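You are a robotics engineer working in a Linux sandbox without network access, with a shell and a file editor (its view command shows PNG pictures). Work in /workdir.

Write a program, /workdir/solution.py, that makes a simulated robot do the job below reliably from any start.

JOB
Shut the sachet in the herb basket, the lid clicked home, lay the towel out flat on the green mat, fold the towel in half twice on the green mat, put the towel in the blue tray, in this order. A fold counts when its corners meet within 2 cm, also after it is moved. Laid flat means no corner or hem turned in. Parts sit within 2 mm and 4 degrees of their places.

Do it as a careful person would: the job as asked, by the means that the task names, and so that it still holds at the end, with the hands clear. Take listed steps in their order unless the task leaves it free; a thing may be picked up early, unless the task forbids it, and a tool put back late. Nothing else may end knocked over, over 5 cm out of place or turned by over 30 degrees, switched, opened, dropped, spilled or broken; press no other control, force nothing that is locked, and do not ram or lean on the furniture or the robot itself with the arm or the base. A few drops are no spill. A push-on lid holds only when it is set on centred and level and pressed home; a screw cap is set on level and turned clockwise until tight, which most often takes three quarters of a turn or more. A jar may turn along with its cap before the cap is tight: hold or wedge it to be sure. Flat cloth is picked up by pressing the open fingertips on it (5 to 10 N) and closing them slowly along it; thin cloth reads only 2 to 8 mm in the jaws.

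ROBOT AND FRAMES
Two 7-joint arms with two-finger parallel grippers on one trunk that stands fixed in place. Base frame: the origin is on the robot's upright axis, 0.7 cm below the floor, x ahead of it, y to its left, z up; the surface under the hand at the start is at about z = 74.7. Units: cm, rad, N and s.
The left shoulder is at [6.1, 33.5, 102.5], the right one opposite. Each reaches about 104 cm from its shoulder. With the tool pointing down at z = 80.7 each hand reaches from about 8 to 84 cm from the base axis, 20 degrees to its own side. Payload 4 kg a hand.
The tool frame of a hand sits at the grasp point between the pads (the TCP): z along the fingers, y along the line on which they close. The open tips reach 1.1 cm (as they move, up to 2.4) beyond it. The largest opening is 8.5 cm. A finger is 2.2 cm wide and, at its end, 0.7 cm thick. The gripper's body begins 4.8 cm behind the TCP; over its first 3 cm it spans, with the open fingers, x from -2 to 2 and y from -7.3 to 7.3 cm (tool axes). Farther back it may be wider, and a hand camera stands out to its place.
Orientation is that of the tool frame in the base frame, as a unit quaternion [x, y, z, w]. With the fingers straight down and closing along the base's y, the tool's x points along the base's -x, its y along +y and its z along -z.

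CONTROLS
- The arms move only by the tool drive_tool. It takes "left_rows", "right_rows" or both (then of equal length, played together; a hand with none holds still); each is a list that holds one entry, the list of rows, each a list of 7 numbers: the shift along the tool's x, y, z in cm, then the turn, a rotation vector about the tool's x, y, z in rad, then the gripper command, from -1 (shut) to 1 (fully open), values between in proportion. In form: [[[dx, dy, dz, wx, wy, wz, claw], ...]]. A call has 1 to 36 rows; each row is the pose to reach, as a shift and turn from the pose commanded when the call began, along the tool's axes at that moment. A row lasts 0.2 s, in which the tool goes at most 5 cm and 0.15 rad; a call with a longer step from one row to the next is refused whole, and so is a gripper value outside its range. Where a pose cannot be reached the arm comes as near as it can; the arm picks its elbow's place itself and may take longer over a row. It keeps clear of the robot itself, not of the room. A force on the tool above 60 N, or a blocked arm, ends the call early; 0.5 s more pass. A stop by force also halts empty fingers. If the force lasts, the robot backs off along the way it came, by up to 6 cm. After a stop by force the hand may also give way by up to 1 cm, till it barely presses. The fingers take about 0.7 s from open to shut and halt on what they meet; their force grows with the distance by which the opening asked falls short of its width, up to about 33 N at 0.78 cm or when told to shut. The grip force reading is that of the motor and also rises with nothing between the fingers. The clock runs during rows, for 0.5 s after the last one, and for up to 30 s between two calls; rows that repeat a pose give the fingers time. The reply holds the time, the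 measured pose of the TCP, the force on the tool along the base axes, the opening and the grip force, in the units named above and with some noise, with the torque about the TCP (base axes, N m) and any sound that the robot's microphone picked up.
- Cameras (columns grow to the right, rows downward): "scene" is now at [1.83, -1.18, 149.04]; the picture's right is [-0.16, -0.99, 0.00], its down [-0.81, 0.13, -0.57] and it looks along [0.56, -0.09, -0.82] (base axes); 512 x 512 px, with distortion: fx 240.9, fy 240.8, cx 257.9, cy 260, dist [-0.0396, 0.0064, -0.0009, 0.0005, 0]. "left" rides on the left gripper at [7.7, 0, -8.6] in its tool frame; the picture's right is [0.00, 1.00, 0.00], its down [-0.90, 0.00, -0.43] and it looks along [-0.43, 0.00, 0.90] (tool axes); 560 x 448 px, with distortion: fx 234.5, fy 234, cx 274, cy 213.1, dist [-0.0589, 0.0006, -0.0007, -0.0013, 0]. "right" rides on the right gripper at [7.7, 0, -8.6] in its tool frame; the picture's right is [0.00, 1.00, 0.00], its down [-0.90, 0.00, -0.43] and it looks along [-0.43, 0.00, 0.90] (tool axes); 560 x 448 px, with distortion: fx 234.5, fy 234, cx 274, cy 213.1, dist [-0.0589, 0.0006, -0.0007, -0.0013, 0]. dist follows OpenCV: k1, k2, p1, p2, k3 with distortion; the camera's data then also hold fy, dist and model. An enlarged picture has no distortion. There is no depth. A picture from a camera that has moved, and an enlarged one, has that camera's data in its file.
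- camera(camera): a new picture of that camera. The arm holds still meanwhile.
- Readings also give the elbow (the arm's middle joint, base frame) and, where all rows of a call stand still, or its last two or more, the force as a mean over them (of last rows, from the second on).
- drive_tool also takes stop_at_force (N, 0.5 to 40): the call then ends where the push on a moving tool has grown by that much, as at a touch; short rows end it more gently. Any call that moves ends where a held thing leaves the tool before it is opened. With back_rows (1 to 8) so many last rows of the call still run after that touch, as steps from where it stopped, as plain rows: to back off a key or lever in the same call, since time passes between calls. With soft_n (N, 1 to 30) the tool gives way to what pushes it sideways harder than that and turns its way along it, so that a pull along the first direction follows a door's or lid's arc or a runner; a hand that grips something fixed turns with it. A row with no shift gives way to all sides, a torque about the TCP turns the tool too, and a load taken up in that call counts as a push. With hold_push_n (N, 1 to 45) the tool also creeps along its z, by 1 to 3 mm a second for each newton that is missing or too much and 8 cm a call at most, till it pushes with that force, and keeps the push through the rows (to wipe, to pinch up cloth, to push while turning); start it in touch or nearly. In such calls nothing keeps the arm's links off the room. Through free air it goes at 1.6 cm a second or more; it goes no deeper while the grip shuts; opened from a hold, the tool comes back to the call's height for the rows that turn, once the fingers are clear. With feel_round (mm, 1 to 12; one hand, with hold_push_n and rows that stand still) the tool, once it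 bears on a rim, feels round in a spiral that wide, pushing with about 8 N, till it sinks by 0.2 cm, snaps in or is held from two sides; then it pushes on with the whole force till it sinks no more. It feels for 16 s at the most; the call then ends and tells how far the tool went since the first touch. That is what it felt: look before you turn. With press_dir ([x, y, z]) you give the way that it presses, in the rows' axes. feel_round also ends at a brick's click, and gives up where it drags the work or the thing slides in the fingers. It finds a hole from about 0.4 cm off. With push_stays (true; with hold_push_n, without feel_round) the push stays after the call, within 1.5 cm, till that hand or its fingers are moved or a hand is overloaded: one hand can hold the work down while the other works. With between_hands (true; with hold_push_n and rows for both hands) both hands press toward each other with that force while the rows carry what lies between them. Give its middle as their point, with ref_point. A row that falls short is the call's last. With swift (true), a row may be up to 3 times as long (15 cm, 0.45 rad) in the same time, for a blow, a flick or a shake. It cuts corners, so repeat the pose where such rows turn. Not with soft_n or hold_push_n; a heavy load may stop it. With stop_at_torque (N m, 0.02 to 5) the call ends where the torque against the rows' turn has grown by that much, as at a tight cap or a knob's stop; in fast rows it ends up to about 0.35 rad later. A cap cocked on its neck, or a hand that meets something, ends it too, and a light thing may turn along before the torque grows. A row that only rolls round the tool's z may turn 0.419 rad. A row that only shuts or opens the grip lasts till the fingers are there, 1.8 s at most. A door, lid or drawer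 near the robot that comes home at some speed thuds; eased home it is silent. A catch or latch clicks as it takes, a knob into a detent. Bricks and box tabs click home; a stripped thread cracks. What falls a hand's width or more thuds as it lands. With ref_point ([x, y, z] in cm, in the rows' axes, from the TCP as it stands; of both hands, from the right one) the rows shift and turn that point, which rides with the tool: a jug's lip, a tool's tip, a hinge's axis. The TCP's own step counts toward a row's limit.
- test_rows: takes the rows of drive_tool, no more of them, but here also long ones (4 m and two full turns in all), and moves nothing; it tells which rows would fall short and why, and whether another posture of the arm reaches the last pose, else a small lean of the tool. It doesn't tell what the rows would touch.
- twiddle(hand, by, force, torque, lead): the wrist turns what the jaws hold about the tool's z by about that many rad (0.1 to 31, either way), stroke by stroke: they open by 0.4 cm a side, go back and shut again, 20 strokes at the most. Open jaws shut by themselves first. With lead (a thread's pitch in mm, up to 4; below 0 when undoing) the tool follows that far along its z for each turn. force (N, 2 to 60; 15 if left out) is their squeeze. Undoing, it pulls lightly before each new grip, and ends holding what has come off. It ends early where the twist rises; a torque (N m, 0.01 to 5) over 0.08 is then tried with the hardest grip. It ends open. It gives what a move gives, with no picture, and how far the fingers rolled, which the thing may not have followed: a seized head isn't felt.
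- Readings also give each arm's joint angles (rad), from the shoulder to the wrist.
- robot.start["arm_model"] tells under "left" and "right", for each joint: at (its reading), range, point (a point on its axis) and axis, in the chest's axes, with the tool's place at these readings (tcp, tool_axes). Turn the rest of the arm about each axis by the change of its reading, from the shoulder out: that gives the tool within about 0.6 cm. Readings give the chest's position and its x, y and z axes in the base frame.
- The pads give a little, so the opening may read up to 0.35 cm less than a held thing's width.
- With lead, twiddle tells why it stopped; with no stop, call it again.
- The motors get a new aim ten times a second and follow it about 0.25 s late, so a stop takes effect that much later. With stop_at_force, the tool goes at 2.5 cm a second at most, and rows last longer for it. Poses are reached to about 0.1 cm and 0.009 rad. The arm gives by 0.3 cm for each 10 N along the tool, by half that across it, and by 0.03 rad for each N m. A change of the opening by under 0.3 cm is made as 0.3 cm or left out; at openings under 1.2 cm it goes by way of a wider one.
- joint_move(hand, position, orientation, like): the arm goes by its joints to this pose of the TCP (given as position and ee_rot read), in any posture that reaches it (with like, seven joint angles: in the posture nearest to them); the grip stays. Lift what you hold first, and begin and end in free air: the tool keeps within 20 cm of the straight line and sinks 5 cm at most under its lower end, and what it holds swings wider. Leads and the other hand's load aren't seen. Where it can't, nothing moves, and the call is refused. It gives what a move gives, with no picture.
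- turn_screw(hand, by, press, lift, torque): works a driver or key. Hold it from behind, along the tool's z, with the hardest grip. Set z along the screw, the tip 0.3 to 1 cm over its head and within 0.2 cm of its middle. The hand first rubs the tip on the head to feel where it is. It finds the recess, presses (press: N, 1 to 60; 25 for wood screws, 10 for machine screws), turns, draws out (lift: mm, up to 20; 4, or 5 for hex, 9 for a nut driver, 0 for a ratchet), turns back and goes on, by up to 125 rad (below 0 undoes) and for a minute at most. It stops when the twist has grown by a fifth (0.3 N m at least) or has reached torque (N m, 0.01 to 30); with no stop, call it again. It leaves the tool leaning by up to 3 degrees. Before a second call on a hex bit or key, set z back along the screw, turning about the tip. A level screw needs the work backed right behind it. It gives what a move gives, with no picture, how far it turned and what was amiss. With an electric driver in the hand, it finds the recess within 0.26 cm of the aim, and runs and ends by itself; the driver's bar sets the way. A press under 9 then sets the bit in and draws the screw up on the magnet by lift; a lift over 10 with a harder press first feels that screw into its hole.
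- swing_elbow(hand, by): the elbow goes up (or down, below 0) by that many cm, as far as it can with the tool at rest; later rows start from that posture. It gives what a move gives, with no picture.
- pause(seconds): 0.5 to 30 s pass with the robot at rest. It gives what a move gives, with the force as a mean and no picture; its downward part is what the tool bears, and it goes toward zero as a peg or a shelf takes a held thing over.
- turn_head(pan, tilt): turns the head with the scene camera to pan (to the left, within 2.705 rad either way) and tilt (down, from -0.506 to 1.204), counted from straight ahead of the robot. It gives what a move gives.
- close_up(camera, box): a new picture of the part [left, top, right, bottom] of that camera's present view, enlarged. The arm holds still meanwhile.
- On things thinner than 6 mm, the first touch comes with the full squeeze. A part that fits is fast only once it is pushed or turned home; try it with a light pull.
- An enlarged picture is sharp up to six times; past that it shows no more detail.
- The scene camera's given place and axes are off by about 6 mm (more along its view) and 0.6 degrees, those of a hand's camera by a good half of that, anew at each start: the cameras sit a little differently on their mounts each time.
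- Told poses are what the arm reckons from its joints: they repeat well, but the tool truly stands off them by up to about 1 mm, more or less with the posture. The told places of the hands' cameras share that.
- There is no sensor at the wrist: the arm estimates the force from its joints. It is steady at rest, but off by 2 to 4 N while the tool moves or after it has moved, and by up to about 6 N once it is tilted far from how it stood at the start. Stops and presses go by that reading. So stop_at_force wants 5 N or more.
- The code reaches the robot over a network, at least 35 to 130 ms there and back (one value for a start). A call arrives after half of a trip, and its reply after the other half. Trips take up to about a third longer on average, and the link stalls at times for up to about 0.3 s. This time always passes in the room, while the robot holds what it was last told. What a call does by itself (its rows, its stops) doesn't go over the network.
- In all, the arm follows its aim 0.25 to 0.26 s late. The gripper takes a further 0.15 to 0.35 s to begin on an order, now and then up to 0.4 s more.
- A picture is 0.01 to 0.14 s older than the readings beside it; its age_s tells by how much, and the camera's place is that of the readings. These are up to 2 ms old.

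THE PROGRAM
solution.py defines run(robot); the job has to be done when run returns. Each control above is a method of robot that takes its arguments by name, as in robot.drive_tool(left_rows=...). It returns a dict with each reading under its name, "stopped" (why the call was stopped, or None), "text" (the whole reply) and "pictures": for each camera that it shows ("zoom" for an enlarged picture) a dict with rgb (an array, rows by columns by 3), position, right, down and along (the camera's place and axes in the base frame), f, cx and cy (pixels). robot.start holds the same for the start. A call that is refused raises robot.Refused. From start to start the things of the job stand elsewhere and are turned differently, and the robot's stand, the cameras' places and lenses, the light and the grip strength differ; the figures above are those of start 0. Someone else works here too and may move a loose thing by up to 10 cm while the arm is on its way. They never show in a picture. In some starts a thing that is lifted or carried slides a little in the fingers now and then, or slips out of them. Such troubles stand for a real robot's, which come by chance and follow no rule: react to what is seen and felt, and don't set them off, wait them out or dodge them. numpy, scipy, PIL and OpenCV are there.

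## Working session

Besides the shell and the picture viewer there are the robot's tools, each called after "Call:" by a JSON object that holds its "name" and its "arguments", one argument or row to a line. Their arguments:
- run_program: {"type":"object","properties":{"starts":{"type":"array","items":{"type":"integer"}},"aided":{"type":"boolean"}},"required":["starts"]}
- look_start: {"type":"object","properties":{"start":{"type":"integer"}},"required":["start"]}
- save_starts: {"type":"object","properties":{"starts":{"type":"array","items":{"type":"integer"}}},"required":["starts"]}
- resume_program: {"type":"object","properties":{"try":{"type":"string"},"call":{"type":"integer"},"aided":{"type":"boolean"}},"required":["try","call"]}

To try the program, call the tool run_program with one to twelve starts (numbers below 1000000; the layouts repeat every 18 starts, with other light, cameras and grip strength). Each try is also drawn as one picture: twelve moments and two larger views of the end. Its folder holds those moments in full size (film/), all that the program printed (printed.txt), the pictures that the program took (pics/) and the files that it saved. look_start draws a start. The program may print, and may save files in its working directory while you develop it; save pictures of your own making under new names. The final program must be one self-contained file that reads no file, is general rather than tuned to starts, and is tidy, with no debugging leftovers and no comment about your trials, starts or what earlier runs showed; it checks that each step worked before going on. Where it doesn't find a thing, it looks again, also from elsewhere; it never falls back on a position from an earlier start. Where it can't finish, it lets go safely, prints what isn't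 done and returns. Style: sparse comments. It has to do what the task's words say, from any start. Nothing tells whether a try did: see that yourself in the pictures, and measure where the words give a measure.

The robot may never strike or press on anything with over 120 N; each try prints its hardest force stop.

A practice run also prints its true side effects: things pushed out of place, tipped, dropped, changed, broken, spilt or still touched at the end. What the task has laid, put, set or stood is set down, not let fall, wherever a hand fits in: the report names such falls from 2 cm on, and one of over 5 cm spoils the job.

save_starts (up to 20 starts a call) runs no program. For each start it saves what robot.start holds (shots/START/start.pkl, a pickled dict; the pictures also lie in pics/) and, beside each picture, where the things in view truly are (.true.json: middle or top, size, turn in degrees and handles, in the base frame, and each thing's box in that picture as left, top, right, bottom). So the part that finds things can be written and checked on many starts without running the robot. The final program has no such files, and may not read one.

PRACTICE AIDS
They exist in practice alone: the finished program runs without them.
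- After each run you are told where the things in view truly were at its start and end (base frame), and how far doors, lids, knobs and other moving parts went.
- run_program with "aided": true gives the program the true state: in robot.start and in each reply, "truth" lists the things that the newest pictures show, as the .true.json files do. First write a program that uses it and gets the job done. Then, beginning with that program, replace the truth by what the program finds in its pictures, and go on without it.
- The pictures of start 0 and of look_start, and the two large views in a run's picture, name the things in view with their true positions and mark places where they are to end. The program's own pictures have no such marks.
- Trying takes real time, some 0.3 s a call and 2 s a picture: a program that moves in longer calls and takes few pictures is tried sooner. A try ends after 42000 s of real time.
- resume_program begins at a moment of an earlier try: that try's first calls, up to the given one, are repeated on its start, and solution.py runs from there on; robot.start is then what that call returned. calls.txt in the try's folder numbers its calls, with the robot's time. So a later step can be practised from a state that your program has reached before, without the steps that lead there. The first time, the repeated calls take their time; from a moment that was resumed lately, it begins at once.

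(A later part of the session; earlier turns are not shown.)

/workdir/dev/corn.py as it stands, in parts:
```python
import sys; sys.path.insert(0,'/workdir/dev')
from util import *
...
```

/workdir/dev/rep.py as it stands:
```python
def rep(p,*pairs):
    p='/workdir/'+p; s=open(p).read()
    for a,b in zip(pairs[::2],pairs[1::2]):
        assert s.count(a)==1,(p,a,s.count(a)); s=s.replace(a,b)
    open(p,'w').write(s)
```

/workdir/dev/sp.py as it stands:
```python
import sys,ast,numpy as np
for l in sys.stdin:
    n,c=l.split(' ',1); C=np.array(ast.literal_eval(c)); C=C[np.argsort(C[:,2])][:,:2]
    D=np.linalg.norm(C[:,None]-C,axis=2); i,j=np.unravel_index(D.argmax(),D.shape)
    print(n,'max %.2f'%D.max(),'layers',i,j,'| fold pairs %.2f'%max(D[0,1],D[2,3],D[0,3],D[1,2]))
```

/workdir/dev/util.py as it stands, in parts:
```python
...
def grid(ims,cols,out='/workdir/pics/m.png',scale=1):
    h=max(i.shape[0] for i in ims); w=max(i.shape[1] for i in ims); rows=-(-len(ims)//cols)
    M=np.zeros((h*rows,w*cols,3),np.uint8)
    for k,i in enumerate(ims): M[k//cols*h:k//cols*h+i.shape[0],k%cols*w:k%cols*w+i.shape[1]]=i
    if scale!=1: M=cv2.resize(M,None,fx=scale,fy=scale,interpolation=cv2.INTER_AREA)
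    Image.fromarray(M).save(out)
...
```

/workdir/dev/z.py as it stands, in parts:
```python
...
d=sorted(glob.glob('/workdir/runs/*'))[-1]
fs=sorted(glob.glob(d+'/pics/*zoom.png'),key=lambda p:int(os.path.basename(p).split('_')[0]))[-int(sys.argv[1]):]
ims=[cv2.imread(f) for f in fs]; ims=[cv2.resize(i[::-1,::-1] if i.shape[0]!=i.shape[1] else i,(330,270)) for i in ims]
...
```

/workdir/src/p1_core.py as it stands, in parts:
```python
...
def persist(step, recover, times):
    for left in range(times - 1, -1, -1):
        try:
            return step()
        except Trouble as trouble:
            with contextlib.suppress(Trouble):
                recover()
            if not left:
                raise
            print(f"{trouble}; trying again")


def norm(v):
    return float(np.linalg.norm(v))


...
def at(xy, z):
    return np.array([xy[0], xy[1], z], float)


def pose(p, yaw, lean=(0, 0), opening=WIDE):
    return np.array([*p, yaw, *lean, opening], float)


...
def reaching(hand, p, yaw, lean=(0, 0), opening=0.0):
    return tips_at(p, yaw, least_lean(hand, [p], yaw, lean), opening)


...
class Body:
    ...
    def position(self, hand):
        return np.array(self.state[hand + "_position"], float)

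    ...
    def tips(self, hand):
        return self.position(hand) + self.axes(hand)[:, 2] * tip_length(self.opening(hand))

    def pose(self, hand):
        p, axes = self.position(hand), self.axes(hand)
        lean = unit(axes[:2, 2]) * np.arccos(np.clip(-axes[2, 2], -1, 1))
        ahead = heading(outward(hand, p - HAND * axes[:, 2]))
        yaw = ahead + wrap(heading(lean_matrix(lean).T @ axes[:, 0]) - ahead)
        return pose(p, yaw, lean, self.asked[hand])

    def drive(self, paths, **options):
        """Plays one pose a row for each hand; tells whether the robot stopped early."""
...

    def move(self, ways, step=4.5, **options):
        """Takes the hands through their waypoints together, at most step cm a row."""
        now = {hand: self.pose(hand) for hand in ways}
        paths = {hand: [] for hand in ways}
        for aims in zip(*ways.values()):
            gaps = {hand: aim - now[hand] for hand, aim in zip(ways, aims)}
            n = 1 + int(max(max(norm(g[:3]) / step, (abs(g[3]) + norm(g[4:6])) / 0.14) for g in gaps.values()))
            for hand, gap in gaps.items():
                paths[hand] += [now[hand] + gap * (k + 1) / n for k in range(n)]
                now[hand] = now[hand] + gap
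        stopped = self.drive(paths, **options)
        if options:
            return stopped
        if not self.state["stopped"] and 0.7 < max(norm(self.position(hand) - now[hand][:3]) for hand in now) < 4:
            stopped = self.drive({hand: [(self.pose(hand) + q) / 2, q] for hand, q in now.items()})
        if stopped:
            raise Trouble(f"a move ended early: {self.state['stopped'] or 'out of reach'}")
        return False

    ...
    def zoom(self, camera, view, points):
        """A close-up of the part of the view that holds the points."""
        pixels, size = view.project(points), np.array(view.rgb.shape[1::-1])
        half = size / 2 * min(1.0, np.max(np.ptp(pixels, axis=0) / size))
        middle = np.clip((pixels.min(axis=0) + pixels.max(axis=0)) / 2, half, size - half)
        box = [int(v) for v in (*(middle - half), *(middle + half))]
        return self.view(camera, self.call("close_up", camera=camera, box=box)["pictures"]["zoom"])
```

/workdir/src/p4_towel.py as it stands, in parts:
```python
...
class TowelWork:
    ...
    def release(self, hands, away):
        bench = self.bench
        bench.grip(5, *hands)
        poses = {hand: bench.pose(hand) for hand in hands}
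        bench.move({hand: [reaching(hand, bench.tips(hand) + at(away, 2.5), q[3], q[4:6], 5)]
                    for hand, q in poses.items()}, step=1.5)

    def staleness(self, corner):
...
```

Call:
{"name": "resume_program", "arguments": {
  "try": "076_start143",
  "call": 269
}}

```text
start 143: the program ran to its end; ended at 564 s after 0 calls; force stops 0; side effects: face towel is still touched; picture: runs/077_start143/film.png
truly, at the start (base frame, cm): herb sachet middle [58.0, -36.5, 76.1], turned -94.0 degrees; basket lid middle [58.3, -28.7, 75.9], turned -94.0 degrees; towel middle [49.4, 24.0, 76.3], its own corners [[59.6, 21.3, 74.4], [54.1, 15.3, 74.4], [52.5, 17.2, 77.6], [48.8, 38.1, 74.4]], 27% lying open; green mat top [65.0, -9.7, 74.1], turned -94.0 degrees; return tray top [45.0, -35.3, 74.5], turned -94.0 degrees; blue tray middle [45.0, -35.3, 75.9], turned -94.0 degrees; herb basket middle [57.6, -43.9, 76.7], turned -94.0 degrees
truly, at the end (base frame, cm): herb sachet middle [57.8, -44.2, 76.5], turned -93.0 degrees; basket lid middle [57.8, -44.0, 79.5], turned -95.0 degrees; towel middle [44.2, 9.0, 74.8], its own corners [[33.0, -8.7, 74.4], [34.2, -9.0, 76.3], [40.0, 28.5, 76.6], [40.2, 29.2, 75.2]], 50% lying open; green mat top [65.0, -9.7, 74.1], turned -94.0 degrees; return tray top [45.0, -35.3, 74.5], turned -94.0 degrees; blue tray middle [45.0, -35.3, 75.9], turned -94.0 degrees; herb basket middle [57.8, -44.0, 76.7], turned -94.0 degrees
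time: 563.9
left_position: [41.16, 26.09, 78.25]
left_ee_rot: [0.742, 0.647, 0.115, 0.133]
left_wrist_force: [0.6, -0.8, 0.4]
left_torque: [0.08, 0.21, 0.09]
left_opening: 4.98
left_gripper_force: 0.2
left_joint angles: [0.433, 0.55, 0.295, 2.498, 0.497, -0.274, -2.147]
left_elbow: [26.29, 24.21, 138.29]
right_position: [35.86, -8.24, 77.65]
right_ee_rot: [-0.626, 0.72, -0.134, 0.268]
right_wrist_force: [0.9, 0.1, 4.5]
right_torque: [0.08, 0.38, 0.2]
right_opening: 5.05
right_gripper_force: 0.0
right_joint angles: [0.742, 0.756, -0.358, 2.531, -0.864, -0.86, -1.836]
right_elbow: [27.5, -13.99, 133.3]
right hand out of reach, approached as far as the arm can: row 1 (row 1: joint 4 at its end (1 is at the shoulder); short by 0.3 cm and 0.14 rad)
left joints allow a turn about the tool's z of: [6.109, -2.618]
right joints allow a turn about the tool's z of: [1.745, -4.887]
chest position: [0.0, 0.01, 102.49]
chest axes: [[1.0, 0.0, 0.0], [0.0, 1.0, 0.0], [0.0, 0.0, 1.0]]
head pan, tilt: [-0.166, 1.114]
None
left [41.16 26.09 78.25  1.43  0.35 -0.05  8.5 ] [41.87 25.99 76.29]
right [35.86 -8.24 77.65 -1.71  0.59  0.15  8.5 ] [37.01 -7.94 75.95]
```

```bash
cd /workdir; PYTHONPATH=dev python3 - <<'E'
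from rep import rep
rep('src/p1_core.py','''    def move(self, ways, step=4.5, **options):
        """Takes the hands through their waypoints together, at most step cm a row."""
        now =''','''    def paths(self, ways, step):
        """Poses that take the hands through their waypoints together, at most step cm a row."""
        now =''','''        stopped = self.drive(paths, **options)
        if options:
            return stopped
        if not self.state["stopped"] and 0.7 < max(norm(self.position(hand) - now[hand][:3]) for hand in now) < 4:
            stopped = self.drive({hand: [(self.pose(hand) + q) / 2, q] for hand, q in now.items()})
''','''        return paths

    def move(self, ways, step=4.5, **options):
        stopped = self.drive(self.paths(ways, step), **options)
        if options:
            return stopped
        short = max(norm(self.position(hand) - way[-1][:3]) for hand, way in ways.items())
        if not self.state["stopped"] and 0.7 < short < 4:
            stopped = self.drive(self.paths({hand: way[-1:] for hand, way in ways.items()}, short))
''')
rep('src/p4_towel.py','''        bench.move({hand: [reaching(hand, bench.tips(hand) + at(away, 2.5), q[3], q[4:6], 5)]
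                    for hand, q in poses.items()}, step=1.5)
''','''        with contextlib.suppress(Trouble):
            bench.move({hand: [reaching(hand, bench.tips(hand) + at(away, 2.5), q[3], q[4:6], 5)]
                        for hand, q in poses.items()}, step=1.5)
''')
E
cat src/p*.py > solution.py; cp solution.py dev/final_v5.py; python3 dev/lint.py; awk 'length>125' solution.py; diff dev/final_v4.py solution.py; grep -n "\.move(" solution.py
```

```text
244,245c244,245
<     def move(self, ways, step=4.5, **options):
<         """Takes the hands through their waypoints together, at most step cm a row."""
---
>     def paths(self, ways, step):
>         """Poses that take the hands through their waypoints together, at most step cm a row."""
254c254,257
<         stopped = self.drive(paths, **options)
---
>         return paths
> 
>     def move(self, ways, step=4.5, **options):
>         stopped = self.drive(self.paths(ways, step), **options)
257,258c260,262
<         if not self.state["stopped"] and 0.7 < max(norm(self.position(hand) - now[hand][:3]) for hand in now) < 4:
<             stopped = self.drive({hand: [(self.pose(hand) + q) / 2, q] for hand, q in now.items()})
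---
>         short = max(norm(self.position(hand) - way[-1][:3]) for hand, way in ways.items())
>         if not self.state["stopped"] and 0.7 < short < 4:
>             stopped = self.drive(self.paths({hand: way[-1:] for hand, way in ways.items()}, short))
932,933c936,938
<         bench.move({hand: [reaching(hand, bench.tips(hand) + at(away, 2.5), q[3], q[4:6], 5)]
<                     for hand, q in poses.items()}, step=1.5)
---
>         with contextlib.suppress(Trouble):
>             bench.move({hand: [reaching(hand, bench.tips(hand) + at(away, 2.5), q[3], q[4:6], 5)]
>                         for hand, q in poses.items()}, step=1.5)
268:        return self.move({hand: way}, **options)
575:                self.move(ways)
904:            self.bench.move({hand: [self.lookout(hand, grip.corner.place, grip.yaw)] for hand, grip in grips.items()})
914:        bench.move({hand: [moved(poses[0], UP * h) for h in (6, 2.5)] for hand, poses in sweeps.items()})
928:        self.bench.move({hand: [reaching(hand, p, grips[hand].yaw + turn, lean) for p in way]
937:            bench.move({hand: [reaching(hand, bench.tips(hand) + at(away, 2.5), q[3], q[4:6], 5)]
1092:        bench.move(ways, step=3)
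1237:                bench.move(ways, step=3)
```

Call:
{"name": "run_program", "arguments": {
  "starts": [1046,2307,5008,17753,40326,88891,123452,250011,404038,611111,777774,999985]
}}

```text
start 1046: the program ran to its end; ended at 387 s after 222 calls; force stops 0; side effects: none; picture: runs/078_start1046/film.png
truly, at the start (base frame, cm): herb sachet middle [55.7, -39.2, 76.1], turned -91.0 degrees; basket lid middle [55.6, -31.4, 75.8], turned -91.0 degrees; towel middle [41.4, 19.9, 76.2], its own corners [[53.0, 18.3, 74.5], [46.6, 11.0, 74.4], [43.9, 13.1, 76.9], [40.5, 34.1, 74.4]], 27% lying open; green mat top [61.2, -12.0, 74.1], turned -91.0 degrees; return tray top [42.7, -38.6, 74.5], turned -91.0 degrees; blue tray middle [42.7, -38.6, 75.8], turned -91.0 degrees; herb basket middle [55.7, -46.6, 76.7], turned -91.0 degrees
truly, at the end (base frame, cm): basket lid middle [55.7, -47.1, 79.4], turned -93.0 degrees; towel middle [39.9, -35.9, 75.8], its own corners [[48.9, -43.6, 76.5], [48.9, -43.0, 75.0], [48.7, -41.3, 75.7], [48.3, -41.9, 74.8]], 27% lying open; green mat top [61.2, -12.0, 74.1], turned -91.0 degrees; return tray top [42.7, -38.7, 74.5], turned -91.0 degrees; blue tray middle [42.7, -38.7, 75.8], turned -91.0 degrees; herb basket middle [55.7, -47.1, 76.7], turned -92.0 degrees
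the lid didn't click; trying again

start 2307: the program ran to its end; ended at 359 s after 208 calls; force stops 0; side effects: none; picture: runs/078_start2307/film.png
truly, at the start (base frame, cm): herb sachet middle [73.7, -30.9, 75.3], turned -76.0 degrees; basket lid middle [71.6, -23.4, 75.0], turned -76.0 degrees; towel middle [51.8, 21.3, 75.5], its own corners [[63.2, 22.2, 73.6], [58.4, 14.3, 73.6], [55.8, 15.3, 75.2], [49.5, 33.4, 73.6]], 27% lying open; green mat top [71.9, -3.2, 73.3], turned -76.0 degrees; return tray top [61.0, -33.8, 73.7], turned -76.0 degrees; blue tray middle [61.0, -33.8, 75.0], turned -76.0 degrees; herb basket middle [75.7, -38.0, 75.9], turned -76.0 degrees
truly, at the end (base frame, cm): basket lid middle [75.9, -38.2, 78.6], turned -76.0 degrees; towel middle [58.0, -30.5, 74.9], its own corners [[47.0, -27.4, 75.2], [46.9, -27.3, 75.7], [47.4, -26.6, 74.0], [46.5, -26.9, 74.4]], 26% lying open; green mat top [71.9, -3.2, 73.3], turned -76.0 degrees; return tray top [61.0, -33.8, 73.7], turned -76.0 degrees; blue tray middle [61.0, -33.8, 75.0], turned -76.0 degrees

start 5008: the program ran to its end; ended at 773 s after 411 calls; force stops 0; side effects: none; picture: runs/078_start5008/film.png
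truly, at the start (base frame, cm): herb sachet middle [60.4, -33.5, 75.5], turned -103.0 degrees; basket lid middle [62.0, -25.9, 75.3], turned -103.0 degrees; towel middle [59.0, 21.9, 75.8], its own corners [[70.1, 23.7, 75.9], [65.2, 14.4, 73.8], [65.2, 15.7, 74.4], [53.0, 33.9, 73.8]], 25% lying open; green mat top [71.5, -8.1, 73.5], turned -103.0 degrees; return tray top [47.8, -30.3, 73.9], turned -103.0 degrees; blue tray middle [47.8, -30.3, 75.3], turned -103.0 degrees; herb basket middle [58.9, -40.8, 76.1], turned -103.0 degrees
truly, at the end (base frame, cm): basket lid middle [59.1, -40.8, 78.9], turned -103.0 degrees; towel middle [44.6, -26.9, 75.2], its own corners [[51.5, -35.7, 74.2], [52.4, -35.3, 74.5], [52.3, -35.4, 75.2], [52.2, -36.0, 75.8]], 26% lying open; green mat top [71.5, -8.1, 73.5], turned -103.0 degrees; return tray top [47.8, -30.3, 73.9], turned -103.0 degrees; blue tray middle [47.8, -30.3, 75.3], turned -103.0 degrees; herb basket middle [59.1, -40.8, 76.1], turned -103.0 degrees; knurled nut middle [50.7, -78.8, 82.6], turned -103.0 degrees; pump head middle [49.7, -82.9, 80.3], turned -103.0 degrees
the towel's corners don't meet; trying again

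start 17753: the program ran to its end; ended at 566 s after 310 calls; force stops 0; side effects: none; picture: runs/078_start17753/film.png
truly, at the start (base frame, cm): herb sachet middle [65.0, -36.1, 75.6], turned -7.0 degrees; basket lid middle [57.3, -35.3, 75.3], turned -7.0 degrees; towel middle [41.6, 4.1, 75.9], its own corners [[51.3, 8.1, 74.5], [48.9, -1.1, 73.9], [48.0, 0.7, 76.6], [35.2, 16.4, 74.2]], 24% lying open; green mat top [70.6, -17.7, 73.6], turned -76.0 degrees; return tray top [63.2, -48.9, 74.0], turned -7.0 degrees; blue tray middle [63.2, -48.9, 75.3], turned -7.0 degrees; herb basket middle [72.4, -36.8, 76.2], turned -7.0 degrees
truly, at the end (base frame, cm): basket lid middle [72.6, -36.8, 78.9], turned -6.0 degrees; towel middle [58.9, -50.2, 75.2], its own corners [[51.2, -59.3, 74.3], [51.2, -58.2, 74.3], [51.9, -58.8, 76.3], [51.4, -59.3, 75.0]], 26% lying open; green mat top [70.6, -17.7, 73.6], turned -76.0 degrees; return tray top [63.2, -48.9, 74.0], turned -7.0 degrees; blue tray middle [63.2, -48.9, 75.3], turned -7.0 degrees
the sachet isn't in the fingers; trying again
the towel isn't in the fingers; trying again

start 40326: the program ran to its end; ended at 369 s after 212 calls; force stops 0; side effects: none; picture: runs/078_start40326/film.png
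truly, at the start (base frame, cm): herb sachet middle [46.9, -44.9, 76.0], turned 143.0 degrees; basket lid middle [53.3, -49.4, 75.8], turned 143.0 degrees; towel middle [44.7, 14.6, 76.2], its own corners [[56.0, 16.6, 74.3], [50.7, 7.1, 74.3], [49.8, 9.5, 77.4], [41.0, 28.4, 74.3]], 27% lying open; green mat top [67.0, -8.7, 74.0], turned -84.0 degrees; return tray top [54.8, -34.6, 74.4], turned 143.0 degrees; blue tray middle [54.8, -34.6, 75.8], turned 143.0 degrees; herb basket middle [40.8, -40.6, 76.6], turned 143.0 degrees
truly, at the end (base frame, cm): basket lid middle [41.2, -40.7, 79.4], turned 142.0 degrees; towel middle [58.6, -32.8, 75.7], its own corners [[47.5, -36.1, 75.3], [47.9, -35.1, 74.7], [47.6, -35.8, 76.7], [47.5, -37.0, 75.3]], 26% lying open; green mat top [67.0, -8.7, 74.0], turned -84.0 degrees; return tray top [54.9, -34.6, 74.4], turned 144.0 degrees; herb basket middle [41.2, -40.7, 76.6], turned 142.0 degrees; blue tray middle [54.9, -34.6, 75.8], turned 144.0 degrees
the sachet isn't in the fingers; trying again

start 88891: the program ran to its end; ended at 412 s after 229 calls; force stops 0; side effects: none; picture: runs/078_start88891/film.png
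truly, at the start (base frame, cm): herb sachet middle [67.3, -38.3, 76.8], turned -97.0 degrees; basket lid middle [68.0, -30.5, 76.6], turned -97.0 degrees; towel middle [52.1, 21.5, 77.0], its own corners [[63.2, 23.1, 75.1], [58.0, 14.1, 75.1], [57.4, 16.6, 79.8], [47.1, 34.4, 75.1]], 26% lying open; green mat top [67.0, -8.7, 74.8], turned -85.0 degrees; return tray top [54.4, -36.5, 75.2], turned -97.0 degrees; blue tray middle [54.4, -36.5, 76.6], turned -97.0 degrees; herb basket middle [66.6, -45.7, 77.4], turned -97.0 degrees
truly, at the end (base frame, cm): basket lid middle [67.3, -45.5, 80.2], turned -96.0 degrees; towel middle [50.8, -33.6, 76.5], its own corners [[59.4, -41.6, 76.0], [58.4, -41.8, 75.5], [58.8, -41.8, 77.9], [59.3, -41.7, 76.6]], 26% lying open; green mat top [67.0, -8.7, 74.8], turned -85.0 degrees; return tray top [54.4, -36.5, 75.2], turned -97.0 degrees; blue tray middle [54.4, -36.5, 76.6], turned -97.0 degrees; herb basket middle [67.3, -45.5, 77.4], turned -94.0 degrees
the towel isn't in the fingers; trying again

start 123452: the program ran to its end; ended at 691 s after 370 calls; force stops 0; side effects: none; picture: runs/078_start123452/film.png
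truly, at the start (base frame, cm): herb sachet middle [67.6, -42.3, 76.4], turned -80.0 degrees; basket lid middle [66.0, -34.7, 76.1], turned -80.0 degrees; towel middle [49.1, 15.5, 76.5], its own corners [[60.3, 15.7, 75.1], [55.6, 8.0, 74.7], [52.5, 8.4, 77.1], [45.9, 29.6, 74.7]], 27% lying open; green mat top [67.6, -14.5, 74.4], turned -80.0 degrees; return tray top [54.8, -44.3, 74.8], turned -80.0 degrees; blue tray middle [54.8, -44.3, 76.1], turned -80.0 degrees
truly, at the end (base frame, cm): basket lid middle [69.4, -49.6, 79.7], turned -80.0 degrees; towel middle [52.0, -40.8, 76.0], its own corners [[41.4, -35.5, 75.7], [42.3, -35.8, 75.1], [41.9, -35.4, 77.1], [41.6, -35.5, 76.3]], 26% lying open; green mat top [67.6, -14.5, 74.4], turned -80.0 degrees; return tray top [54.8, -44.4, 74.8], turned -80.0 degrees; blue tray middle [54.8, -44.4, 76.1], turned -80.0 degrees
the towel's corners don't meet; trying again
the towel's corners don't meet; trying again

start 250011: the program ran to its end; ended at 816 s after 460 calls; force stops 0; side effects: none; picture: runs/078_start250011/film.png
truly, at the start (base frame, cm): herb sachet middle [56.3, -37.8, 76.9], turned -93.0 degrees; basket lid middle [56.5, -30.0, 76.7], turned -93.0 degrees; towel middle [41.2, 14.7, 77.1], its own corners [[52.4, 13.2, 75.2], [46.4, 6.3, 75.2], [44.7, 8.3, 77.4], [40.6, 27.6, 75.2]], 26% lying open; green mat top [62.9, -10.9, 74.9], turned -93.0 degrees; return tray top [43.3, -36.7, 75.3], turned -93.0 degrees; blue tray middle [43.3, -36.7, 76.7], turned -93.0 degrees; herb basket middle [56.0, -45.2, 77.5], turned -93.0 degrees
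truly, at the end (base frame, cm): basket lid middle [56.3, -45.2, 80.3], turned -93.0 degrees; towel middle [39.5, -34.1, 76.5], its own corners [[48.4, -41.1, 75.6], [48.9, -40.3, 76.0], [49.0, -40.6, 76.6], [48.6, -41.5, 77.2]], 26% lying open; green mat top [62.9, -10.9, 74.9], turned -93.0 degrees; return tray top [43.3, -36.7, 75.3], turned -93.0 degrees; blue tray middle [43.3, -36.7, 76.7], turned -93.0 degrees; herb basket middle [56.3, -45.2, 77.5], turned -93.0 degrees
the towel's corners don't meet; trying again

start 404038: the program ran to its end; ended at 411 s after 234 calls; force stops 0; side effects: none; picture: runs/078_start404038/film.png
truly, at the start (base frame, cm): herb sachet middle [68.1, -17.1, 75.2], turned -79.0 degrees; basket lid middle [66.4, -9.5, 75.0], turned -79.0 degrees; towel middle [49.7, 31.7, 75.5], its own corners [[61.1, 35.8, 73.5], [57.0, 25.4, 73.5], [54.9, 27.5, 75.3], [44.2, 45.5, 73.5]], 26% lying open; green mat top [67.7, 10.6, 73.2], turned -79.0 degrees; return tray top [55.3, -19.4, 73.6], turned -79.0 degrees; blue tray middle [55.3, -19.4, 75.0], turned -79.0 degrees; herb basket middle [69.8, -24.3, 75.8], turned -79.0 degrees
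truly, at the end (base frame, cm): basket lid middle [70.1, -24.2, 78.6], turned -78.0 degrees; towel middle [52.1, -15.7, 74.9], its own corners [[41.8, -11.5, 73.9], [40.9, -12.0, 74.4], [41.0, -11.5, 74.8], [41.1, -12.2, 75.8]], 26% lying open; green mat top [67.7, 10.6, 73.2], turned -79.0 degrees; return tray top [55.3, -19.4, 73.6], turned -79.0 degrees
a move ended early: out of reach; trying again

start 611111: the program ran to its end; ended at 408 s after 230 calls; force stops 0; side effects: none; picture: runs/078_start611111/film.png
truly, at the start (base frame, cm): herb sachet middle [51.7, -45.1, 75.4], turned -167.0 degrees; basket lid middle [59.3, -43.2, 75.2], turned -167.0 degrees; towel middle [46.3, 14.5, 75.7], its own corners [[56.4, 17.2, 75.6], [52.5, 8.0, 73.7], [53.3, 10.6, 74.6], [37.1, 27.1, 73.7]], 24% lying open; green mat top [61.7, -6.3, 73.4], turned -86.0 degrees; return tray top [49.1, -32.3, 73.8], turned -167.0 degrees; blue tray middle [49.1, -32.3, 75.2], turned -167.0 degrees; herb basket middle [44.5, -46.9, 76.0], turned -167.0 degrees
truly, at the end (base frame, cm): basket lid middle [44.8, -47.0, 78.8], turned -166.0 degrees; towel middle [49.9, -28.2, 75.1], its own corners [[45.6, -38.2, 74.1], [46.9, -39.4, 74.2], [46.1, -39.5, 75.0], [45.9, -39.4, 75.8]], 26% lying open; green mat top [61.7, -6.3, 73.4], turned -86.0 degrees; return tray top [49.1, -32.3, 73.8], turned -167.0 degrees; herb basket middle [44.8, -47.0, 76.0], turned -163.0 degrees; blue tray middle [49.1, -32.3, 75.2], turned -167.0 degrees

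start 777774: the program ran to its end; ended at 353 s after 202 calls; force stops 0; side effects: none; picture: runs/078_start777774/film.png
truly, at the start (base frame, cm): herb sachet middle [56.0, -35.4, 76.4], turned -88.0 degrees; basket lid middle [55.5, -27.6, 76.1], turned -88.0 degrees; towel middle [43.5, 17.4, 76.5], its own corners [[55.0, 16.8, 74.7], [48.9, 9.2, 74.7], [47.0, 11.0, 76.8], [42.7, 30.1, 74.7]], 27% lying open; green mat top [60.1, -7.9, 74.4], turned -88.0 degrees; return tray top [43.0, -35.5, 74.8], turned -88.0 degrees; blue tray middle [43.0, -35.5, 76.1], turned -88.0 degrees; herb basket middle [56.5, -42.7, 77.0], turned -88.0 degrees
truly, at the end (base frame, cm): basket lid middle [56.7, -42.9, 79.7], turned -88.0 degrees; towel middle [39.8, -31.9, 75.9], its own corners [[30.6, -25.4, 77.4], [29.8, -25.1, 75.8], [30.2, -25.6, 75.4], [31.1, -25.8, 75.0]], 26% lying open; green mat top [60.1, -7.9, 74.4], turned -88.0 degrees; return tray top [43.0, -35.5, 74.8], turned -88.0 degrees; blue tray middle [43.0, -35.5, 76.1], turned -88.0 degrees; herb basket middle [56.7, -42.9, 77.0], turned -88.0 degrees

start 999985: the program ran to its end; ended at 368 s after 209 calls; force stops 0; side effects: none; picture: runs/078_start999985/film.png
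truly, at the start (base frame, cm): herb sachet middle [68.4, -33.6, 76.5], turned -80.0 degrees; basket lid middle [66.8, -26.0, 76.3], turned -80.0 degrees; towel middle [50.2, 15.4, 76.6], its own corners [[62.0, 16.5, 74.8], [57.1, 8.3, 74.8], [53.9, 9.2, 76.1], [47.0, 27.8, 74.8]], 28% lying open; green mat top [68.5, -5.8, 74.5], turned -80.0 degrees; return tray top [55.6, -35.6, 74.9], turned -80.0 degrees; blue tray middle [55.6, -35.6, 76.3], turned -80.0 degrees; herb basket middle [69.9, -40.8, 77.1], turned -80.0 degrees
truly, at the end (base frame, cm): basket lid middle [70.7, -40.8, 79.9], turned -80.0 degrees; towel middle [52.3, -31.9, 76.1], its own corners [[41.8, -26.8, 77.6], [41.3, -26.8, 76.5], [41.8, -26.9, 75.7], [42.7, -26.7, 75.2]], 26% lying open; green mat top [68.5, -5.8, 74.5], turned -80.0 degrees; return tray top [55.6, -35.6, 74.9], turned -80.0 degrees; blue tray middle [55.6, -35.6, 76.3], turned -80.0 degrees
```

```bash
cd /workdir; python3 dev/sp.py <<'E'
1046 [[48.9, -43.6, 76.5], [48.9, -43.0, 75.0], [48.7, -41.3, 75.7], [48.3, -41.9, 74.8]]
2307 [[47.0, -27.4, 75.2], [46.9, -27.3, 75.7], [47.4, -26.6, 74.0], [46.5, -26.9, 74.4]]
5008 [[51.5, -35.7, 74.2], [52.4, -35.3, 74.5], [52.3, -35.4, 75.2], [52.2, -36.0, 75.8]]
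17753 [[51.2, -59.3, 74.3], [51.2, -58.2, 74.3], [51.9, -58.8, 76.3], [51.4, -59.3, 75.0]]
40326 [[47.5, -36.1, 75.3], [47.9, -35.1, 74.7], [47.6, -35.8, 76.7], [47.5, -37.0, 75.3]]
88891 [[59.4, -41.6, 76.0], [58.4, -41.8, 75.5], [58.8, -41.8, 77.9], [59.3, -41.7, 76.6]]
123452 [[41.4, -35.5, 75.7], [42.3, -35.8, 75.1], [41.9, -35.4, 77.1], [41.6, -35.5, 76.3]]
250011 [[48.4, -41.1, 75.6], [48.9, -40.3, 76.0], [49.0, -40.6, 76.6], [48.6, -41.5, 77.2]]
404038 [[41.8, -11.5, 73.9], [40.9, -12.0, 74.4], [41.0, -11.5, 74.8], [41.1, -12.2, 75.8]]
611111 [[45.6, -38.2, 74.1], [46.9, -39.4, 74.2], [46.1, -39.5, 75.0], [45.9, -39.4, 75.8]]
777774 [[30.6, -25.4, 77.4], [29.8, -25.1, 75.8], [30.2, -25.6, 75.4], [31.1, -25.8, 75.0]]
999985 [[41.8, -26.8, 77.6], [41.3, -26.8, 76.5], [41.8, -26.9, 75.7], [42.7, -26.7, 75.2]]
E
sed -n '/^def outermost/,$p' src/p2_vision.py; cat dev/corn.py | head -60
cat > /tmp/a.py <<'E'
import sys; sys.path.insert(0,'/workdir/dev')
from util import *
ims=[]
d='/workdir/runs/078_start1046'
fs=sorted(glob.glob(d+'/pics/*zoom.png'),key=lambda p:int(os.path.basename(p).split('_')[0]))
for f in fs[-8:]:
    im=Image.open(f).convert('RGB'); im.thumbnail((400,400)); im=np.array(im); cv2.putText(im,os.path.basename(f),(2,12),0,0.45,(255,255,255),1); ims.append(im)
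grid(ims,4)
E
python3 /tmp/a.py
```

```text
1046 max 2.31 layers 2 3 | fold pairs 2.31
2307 max 0.95 layers 0 1 | fold pairs 0.95
5008 max 0.98 layers 0 1 | fold pairs 0.98
17753 max 1.12 layers 1 2 | fold pairs 1.12
40326 max 1.94 layers 0 2 | fold pairs 1.20
88891 max 1.02 layers 0 1 | fold pairs 1.02
123452 max 0.95 layers 0 1 | fold pairs 0.95
250011 max 1.24 layers 1 3 | fold pairs 0.98
404038 max 1.03 layers 0 1 | fold pairs 1.03
611111 max 1.77 layers 0 1 | fold pairs 1.77
777774 max 1.48 layers 0 2 | fold pairs 0.92
999985 max 1.40 layers 0 2 | fold pairs 0.92
def outermost(outline, corner, edge):
    """The corner moved to where the outermost edges of its layers would meet."""
    axes = np.array([edge, way_in(corner, edge)])
    nearby = outline[np.linalg.norm(outline - corner.place, axis=1) < 3.5]
    return corner._replace(place=(nearby @ axes.T).min(axis=0) @ axes, inward=unit(axes.sum(axis=0)), angle=PI / 2)


def top_corner(view, corner, z):
    """Where the top layer's corner shows at height z in a slanting view, in which its edges look darker."""
    steps = np.arange(-2.5, 5.5, 0.04)
    onward, back = (at(edge, 0) for edge in edges_of(corner))
    grid = at(corner.place, z) + steps[:, None, None] * onward + steps[:, None] * back
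    shade, inner = view.sample(grid).mean(axis=-1), np.s_[-45:, -45:]
    slope = ndimage.gaussian_gradient_magnitude(np.log(shade + 6), 2)
    even = (shade > 0) & (slope < max(0.014, 3.5 * np.median(slope[inner])))
    faces, _ = ndimage.label(ndimage.binary_opening(even, disc(7)))
    face = grid[faces == np.bincount(faces[inner][even[inner]], minlength=1).argmax(), :2]
    return face[np.argmin(face @ corner.inward)] - 0.37 * corner.inward


def layer_corners(overhead, slanting, corner, z, mat):
    """The places of those corners of a stack of layers that show in an overhead and two slanting views."""
    outline = find_towel(overhead, z - 0.7, mat, "pink")
    places = [] if outline is None else [p for p in outline[convex_points(outline, 2)] if norm(p - corner.place) < 3.5]
    p, q = seen = [top_corner(view, corner, z) for view in slanting]
    u, v = ((view.origin[:2] - s) / (view.origin[2] - z) for view, s in zip(slanting, seen))
    rise = (q - p) @ (u - v) / norm(u - v) ** 2
    if -1 < rise < 2.5 and norm(q - p - rise * (u - v)) < 0.8:
        places.append((p + q + rise * (u + v)) / 2)
    return places


def bulge(outline, a, b):
    """How far the outline strays from the straight line on its way from a to b."""
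    i, j = (np.argmin(np.linalg.norm(outline - p, axis=1)) for p in (a, b))
    return np.abs((np.roll(outline, -i, axis=0)[:(j - i) % len(outline) + 1] - a) @ left_of(unit(b - a))).max()


def quadrilateral(outline, size):
    """The near left, near right, far right and far left corner; None unless the outline is a rectangle of that size."""
    corners, box = corners_of(outline), bounding_box(outline)
    picks = [min(range(len(corners)), key=lambda k: norm(corners[k].place - p), default=None) for p in rectangle(*box)]
    if len(set(picks)) < 4 or abs(box[2] - size).max() > 2.5:
        return None
    quad = [corners[k] for k in picks]
    return quad if all(bulge(outline, a.place, b.place) < 1.8 for a, b in zip(quad, quad[1:] + quad[:1])) else None
import sys; sys.path.insert(0,'/workdir/dev')
from util import *
import re,ast
g=lib(); globals().update({k:v for k,v in g.items() if k[0]!='_'})
def runlog(f):
    d=os.path.dirname(os.path.dirname(f)); L=open(d+'/log.txt').read()
    return d,L
def truth_for(f):
    d,L=runlog(f)
    pics=sorted((p for p in glob.glob(d+'/pics/*.png') if '/000_' not in p),key=lambda p:int(os.path.basename(p).split('_')[0]))
    lines=[l for l in L.split('\n') if re.match(r'#\d+ (camera|close_up)',l)]
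    l=lines[pics.index(f)]
    z=float(re.search(r'^z ([\d.]+)',L,re.M).group(1))
    return z,(np.array(ast.literal_eval(l[l.index('('):])[0]) if '(' in l else None)
BIG=np.array([[10,-70],[110,-70],[110,70],[10,70.]])
def draw(f,span=56,px=6,h=0.4,at_=None):
    z,C=truth_for(f); v=View(loadpic(f))
    o=find_towel(v,z+h,BIG)
    c=(o.min(0)+o.max(0))/2 if at_ is None else at_
    n=int(span*px); u=(np.arange(n)-n/2)/px
    G=np.stack([c[0]-u[:,None]+0*u,c[1]-u[None]+0*u[:,None],np.full((n,n),z+h)],-1)
    im=v.sample(G).copy()
    P=lambda p:(int(round((c[1]-p[1])*px+n/2)),int(round((c[0]-p[0])*px+n/2)))
    cv2.polylines(im,[np.array([P(p) for p in o])],True,(255,255,255),1)
    for k in corners_of(o):
        cv2.line(im,P(k.place),P(k.place+k.inward*2),(0,0,255),1)
        cv2.putText(im,f'{k.flaw:.1f}',P(k.place-k.inward*2.5+[-0.5,1.5]),0,0.4,(255,255,0),1)
    if C is not None:
        for p in C: cv2.circle(im,P(v.on_plane(v.project(p),z+h)),3,(0,255,255),1)
    cv2.putText(im,f.split('/')[-3][4:]+' '+f.split('/')[-1][:3],(2,10),0,0.4,(255,255,255),1)
    return im
if __name__=='__main__':
    grid([draw(f,float(sys.argv[2]),float(sys.argv[3])) for f in sys.argv[4:]],int(sys.argv[1]))
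```

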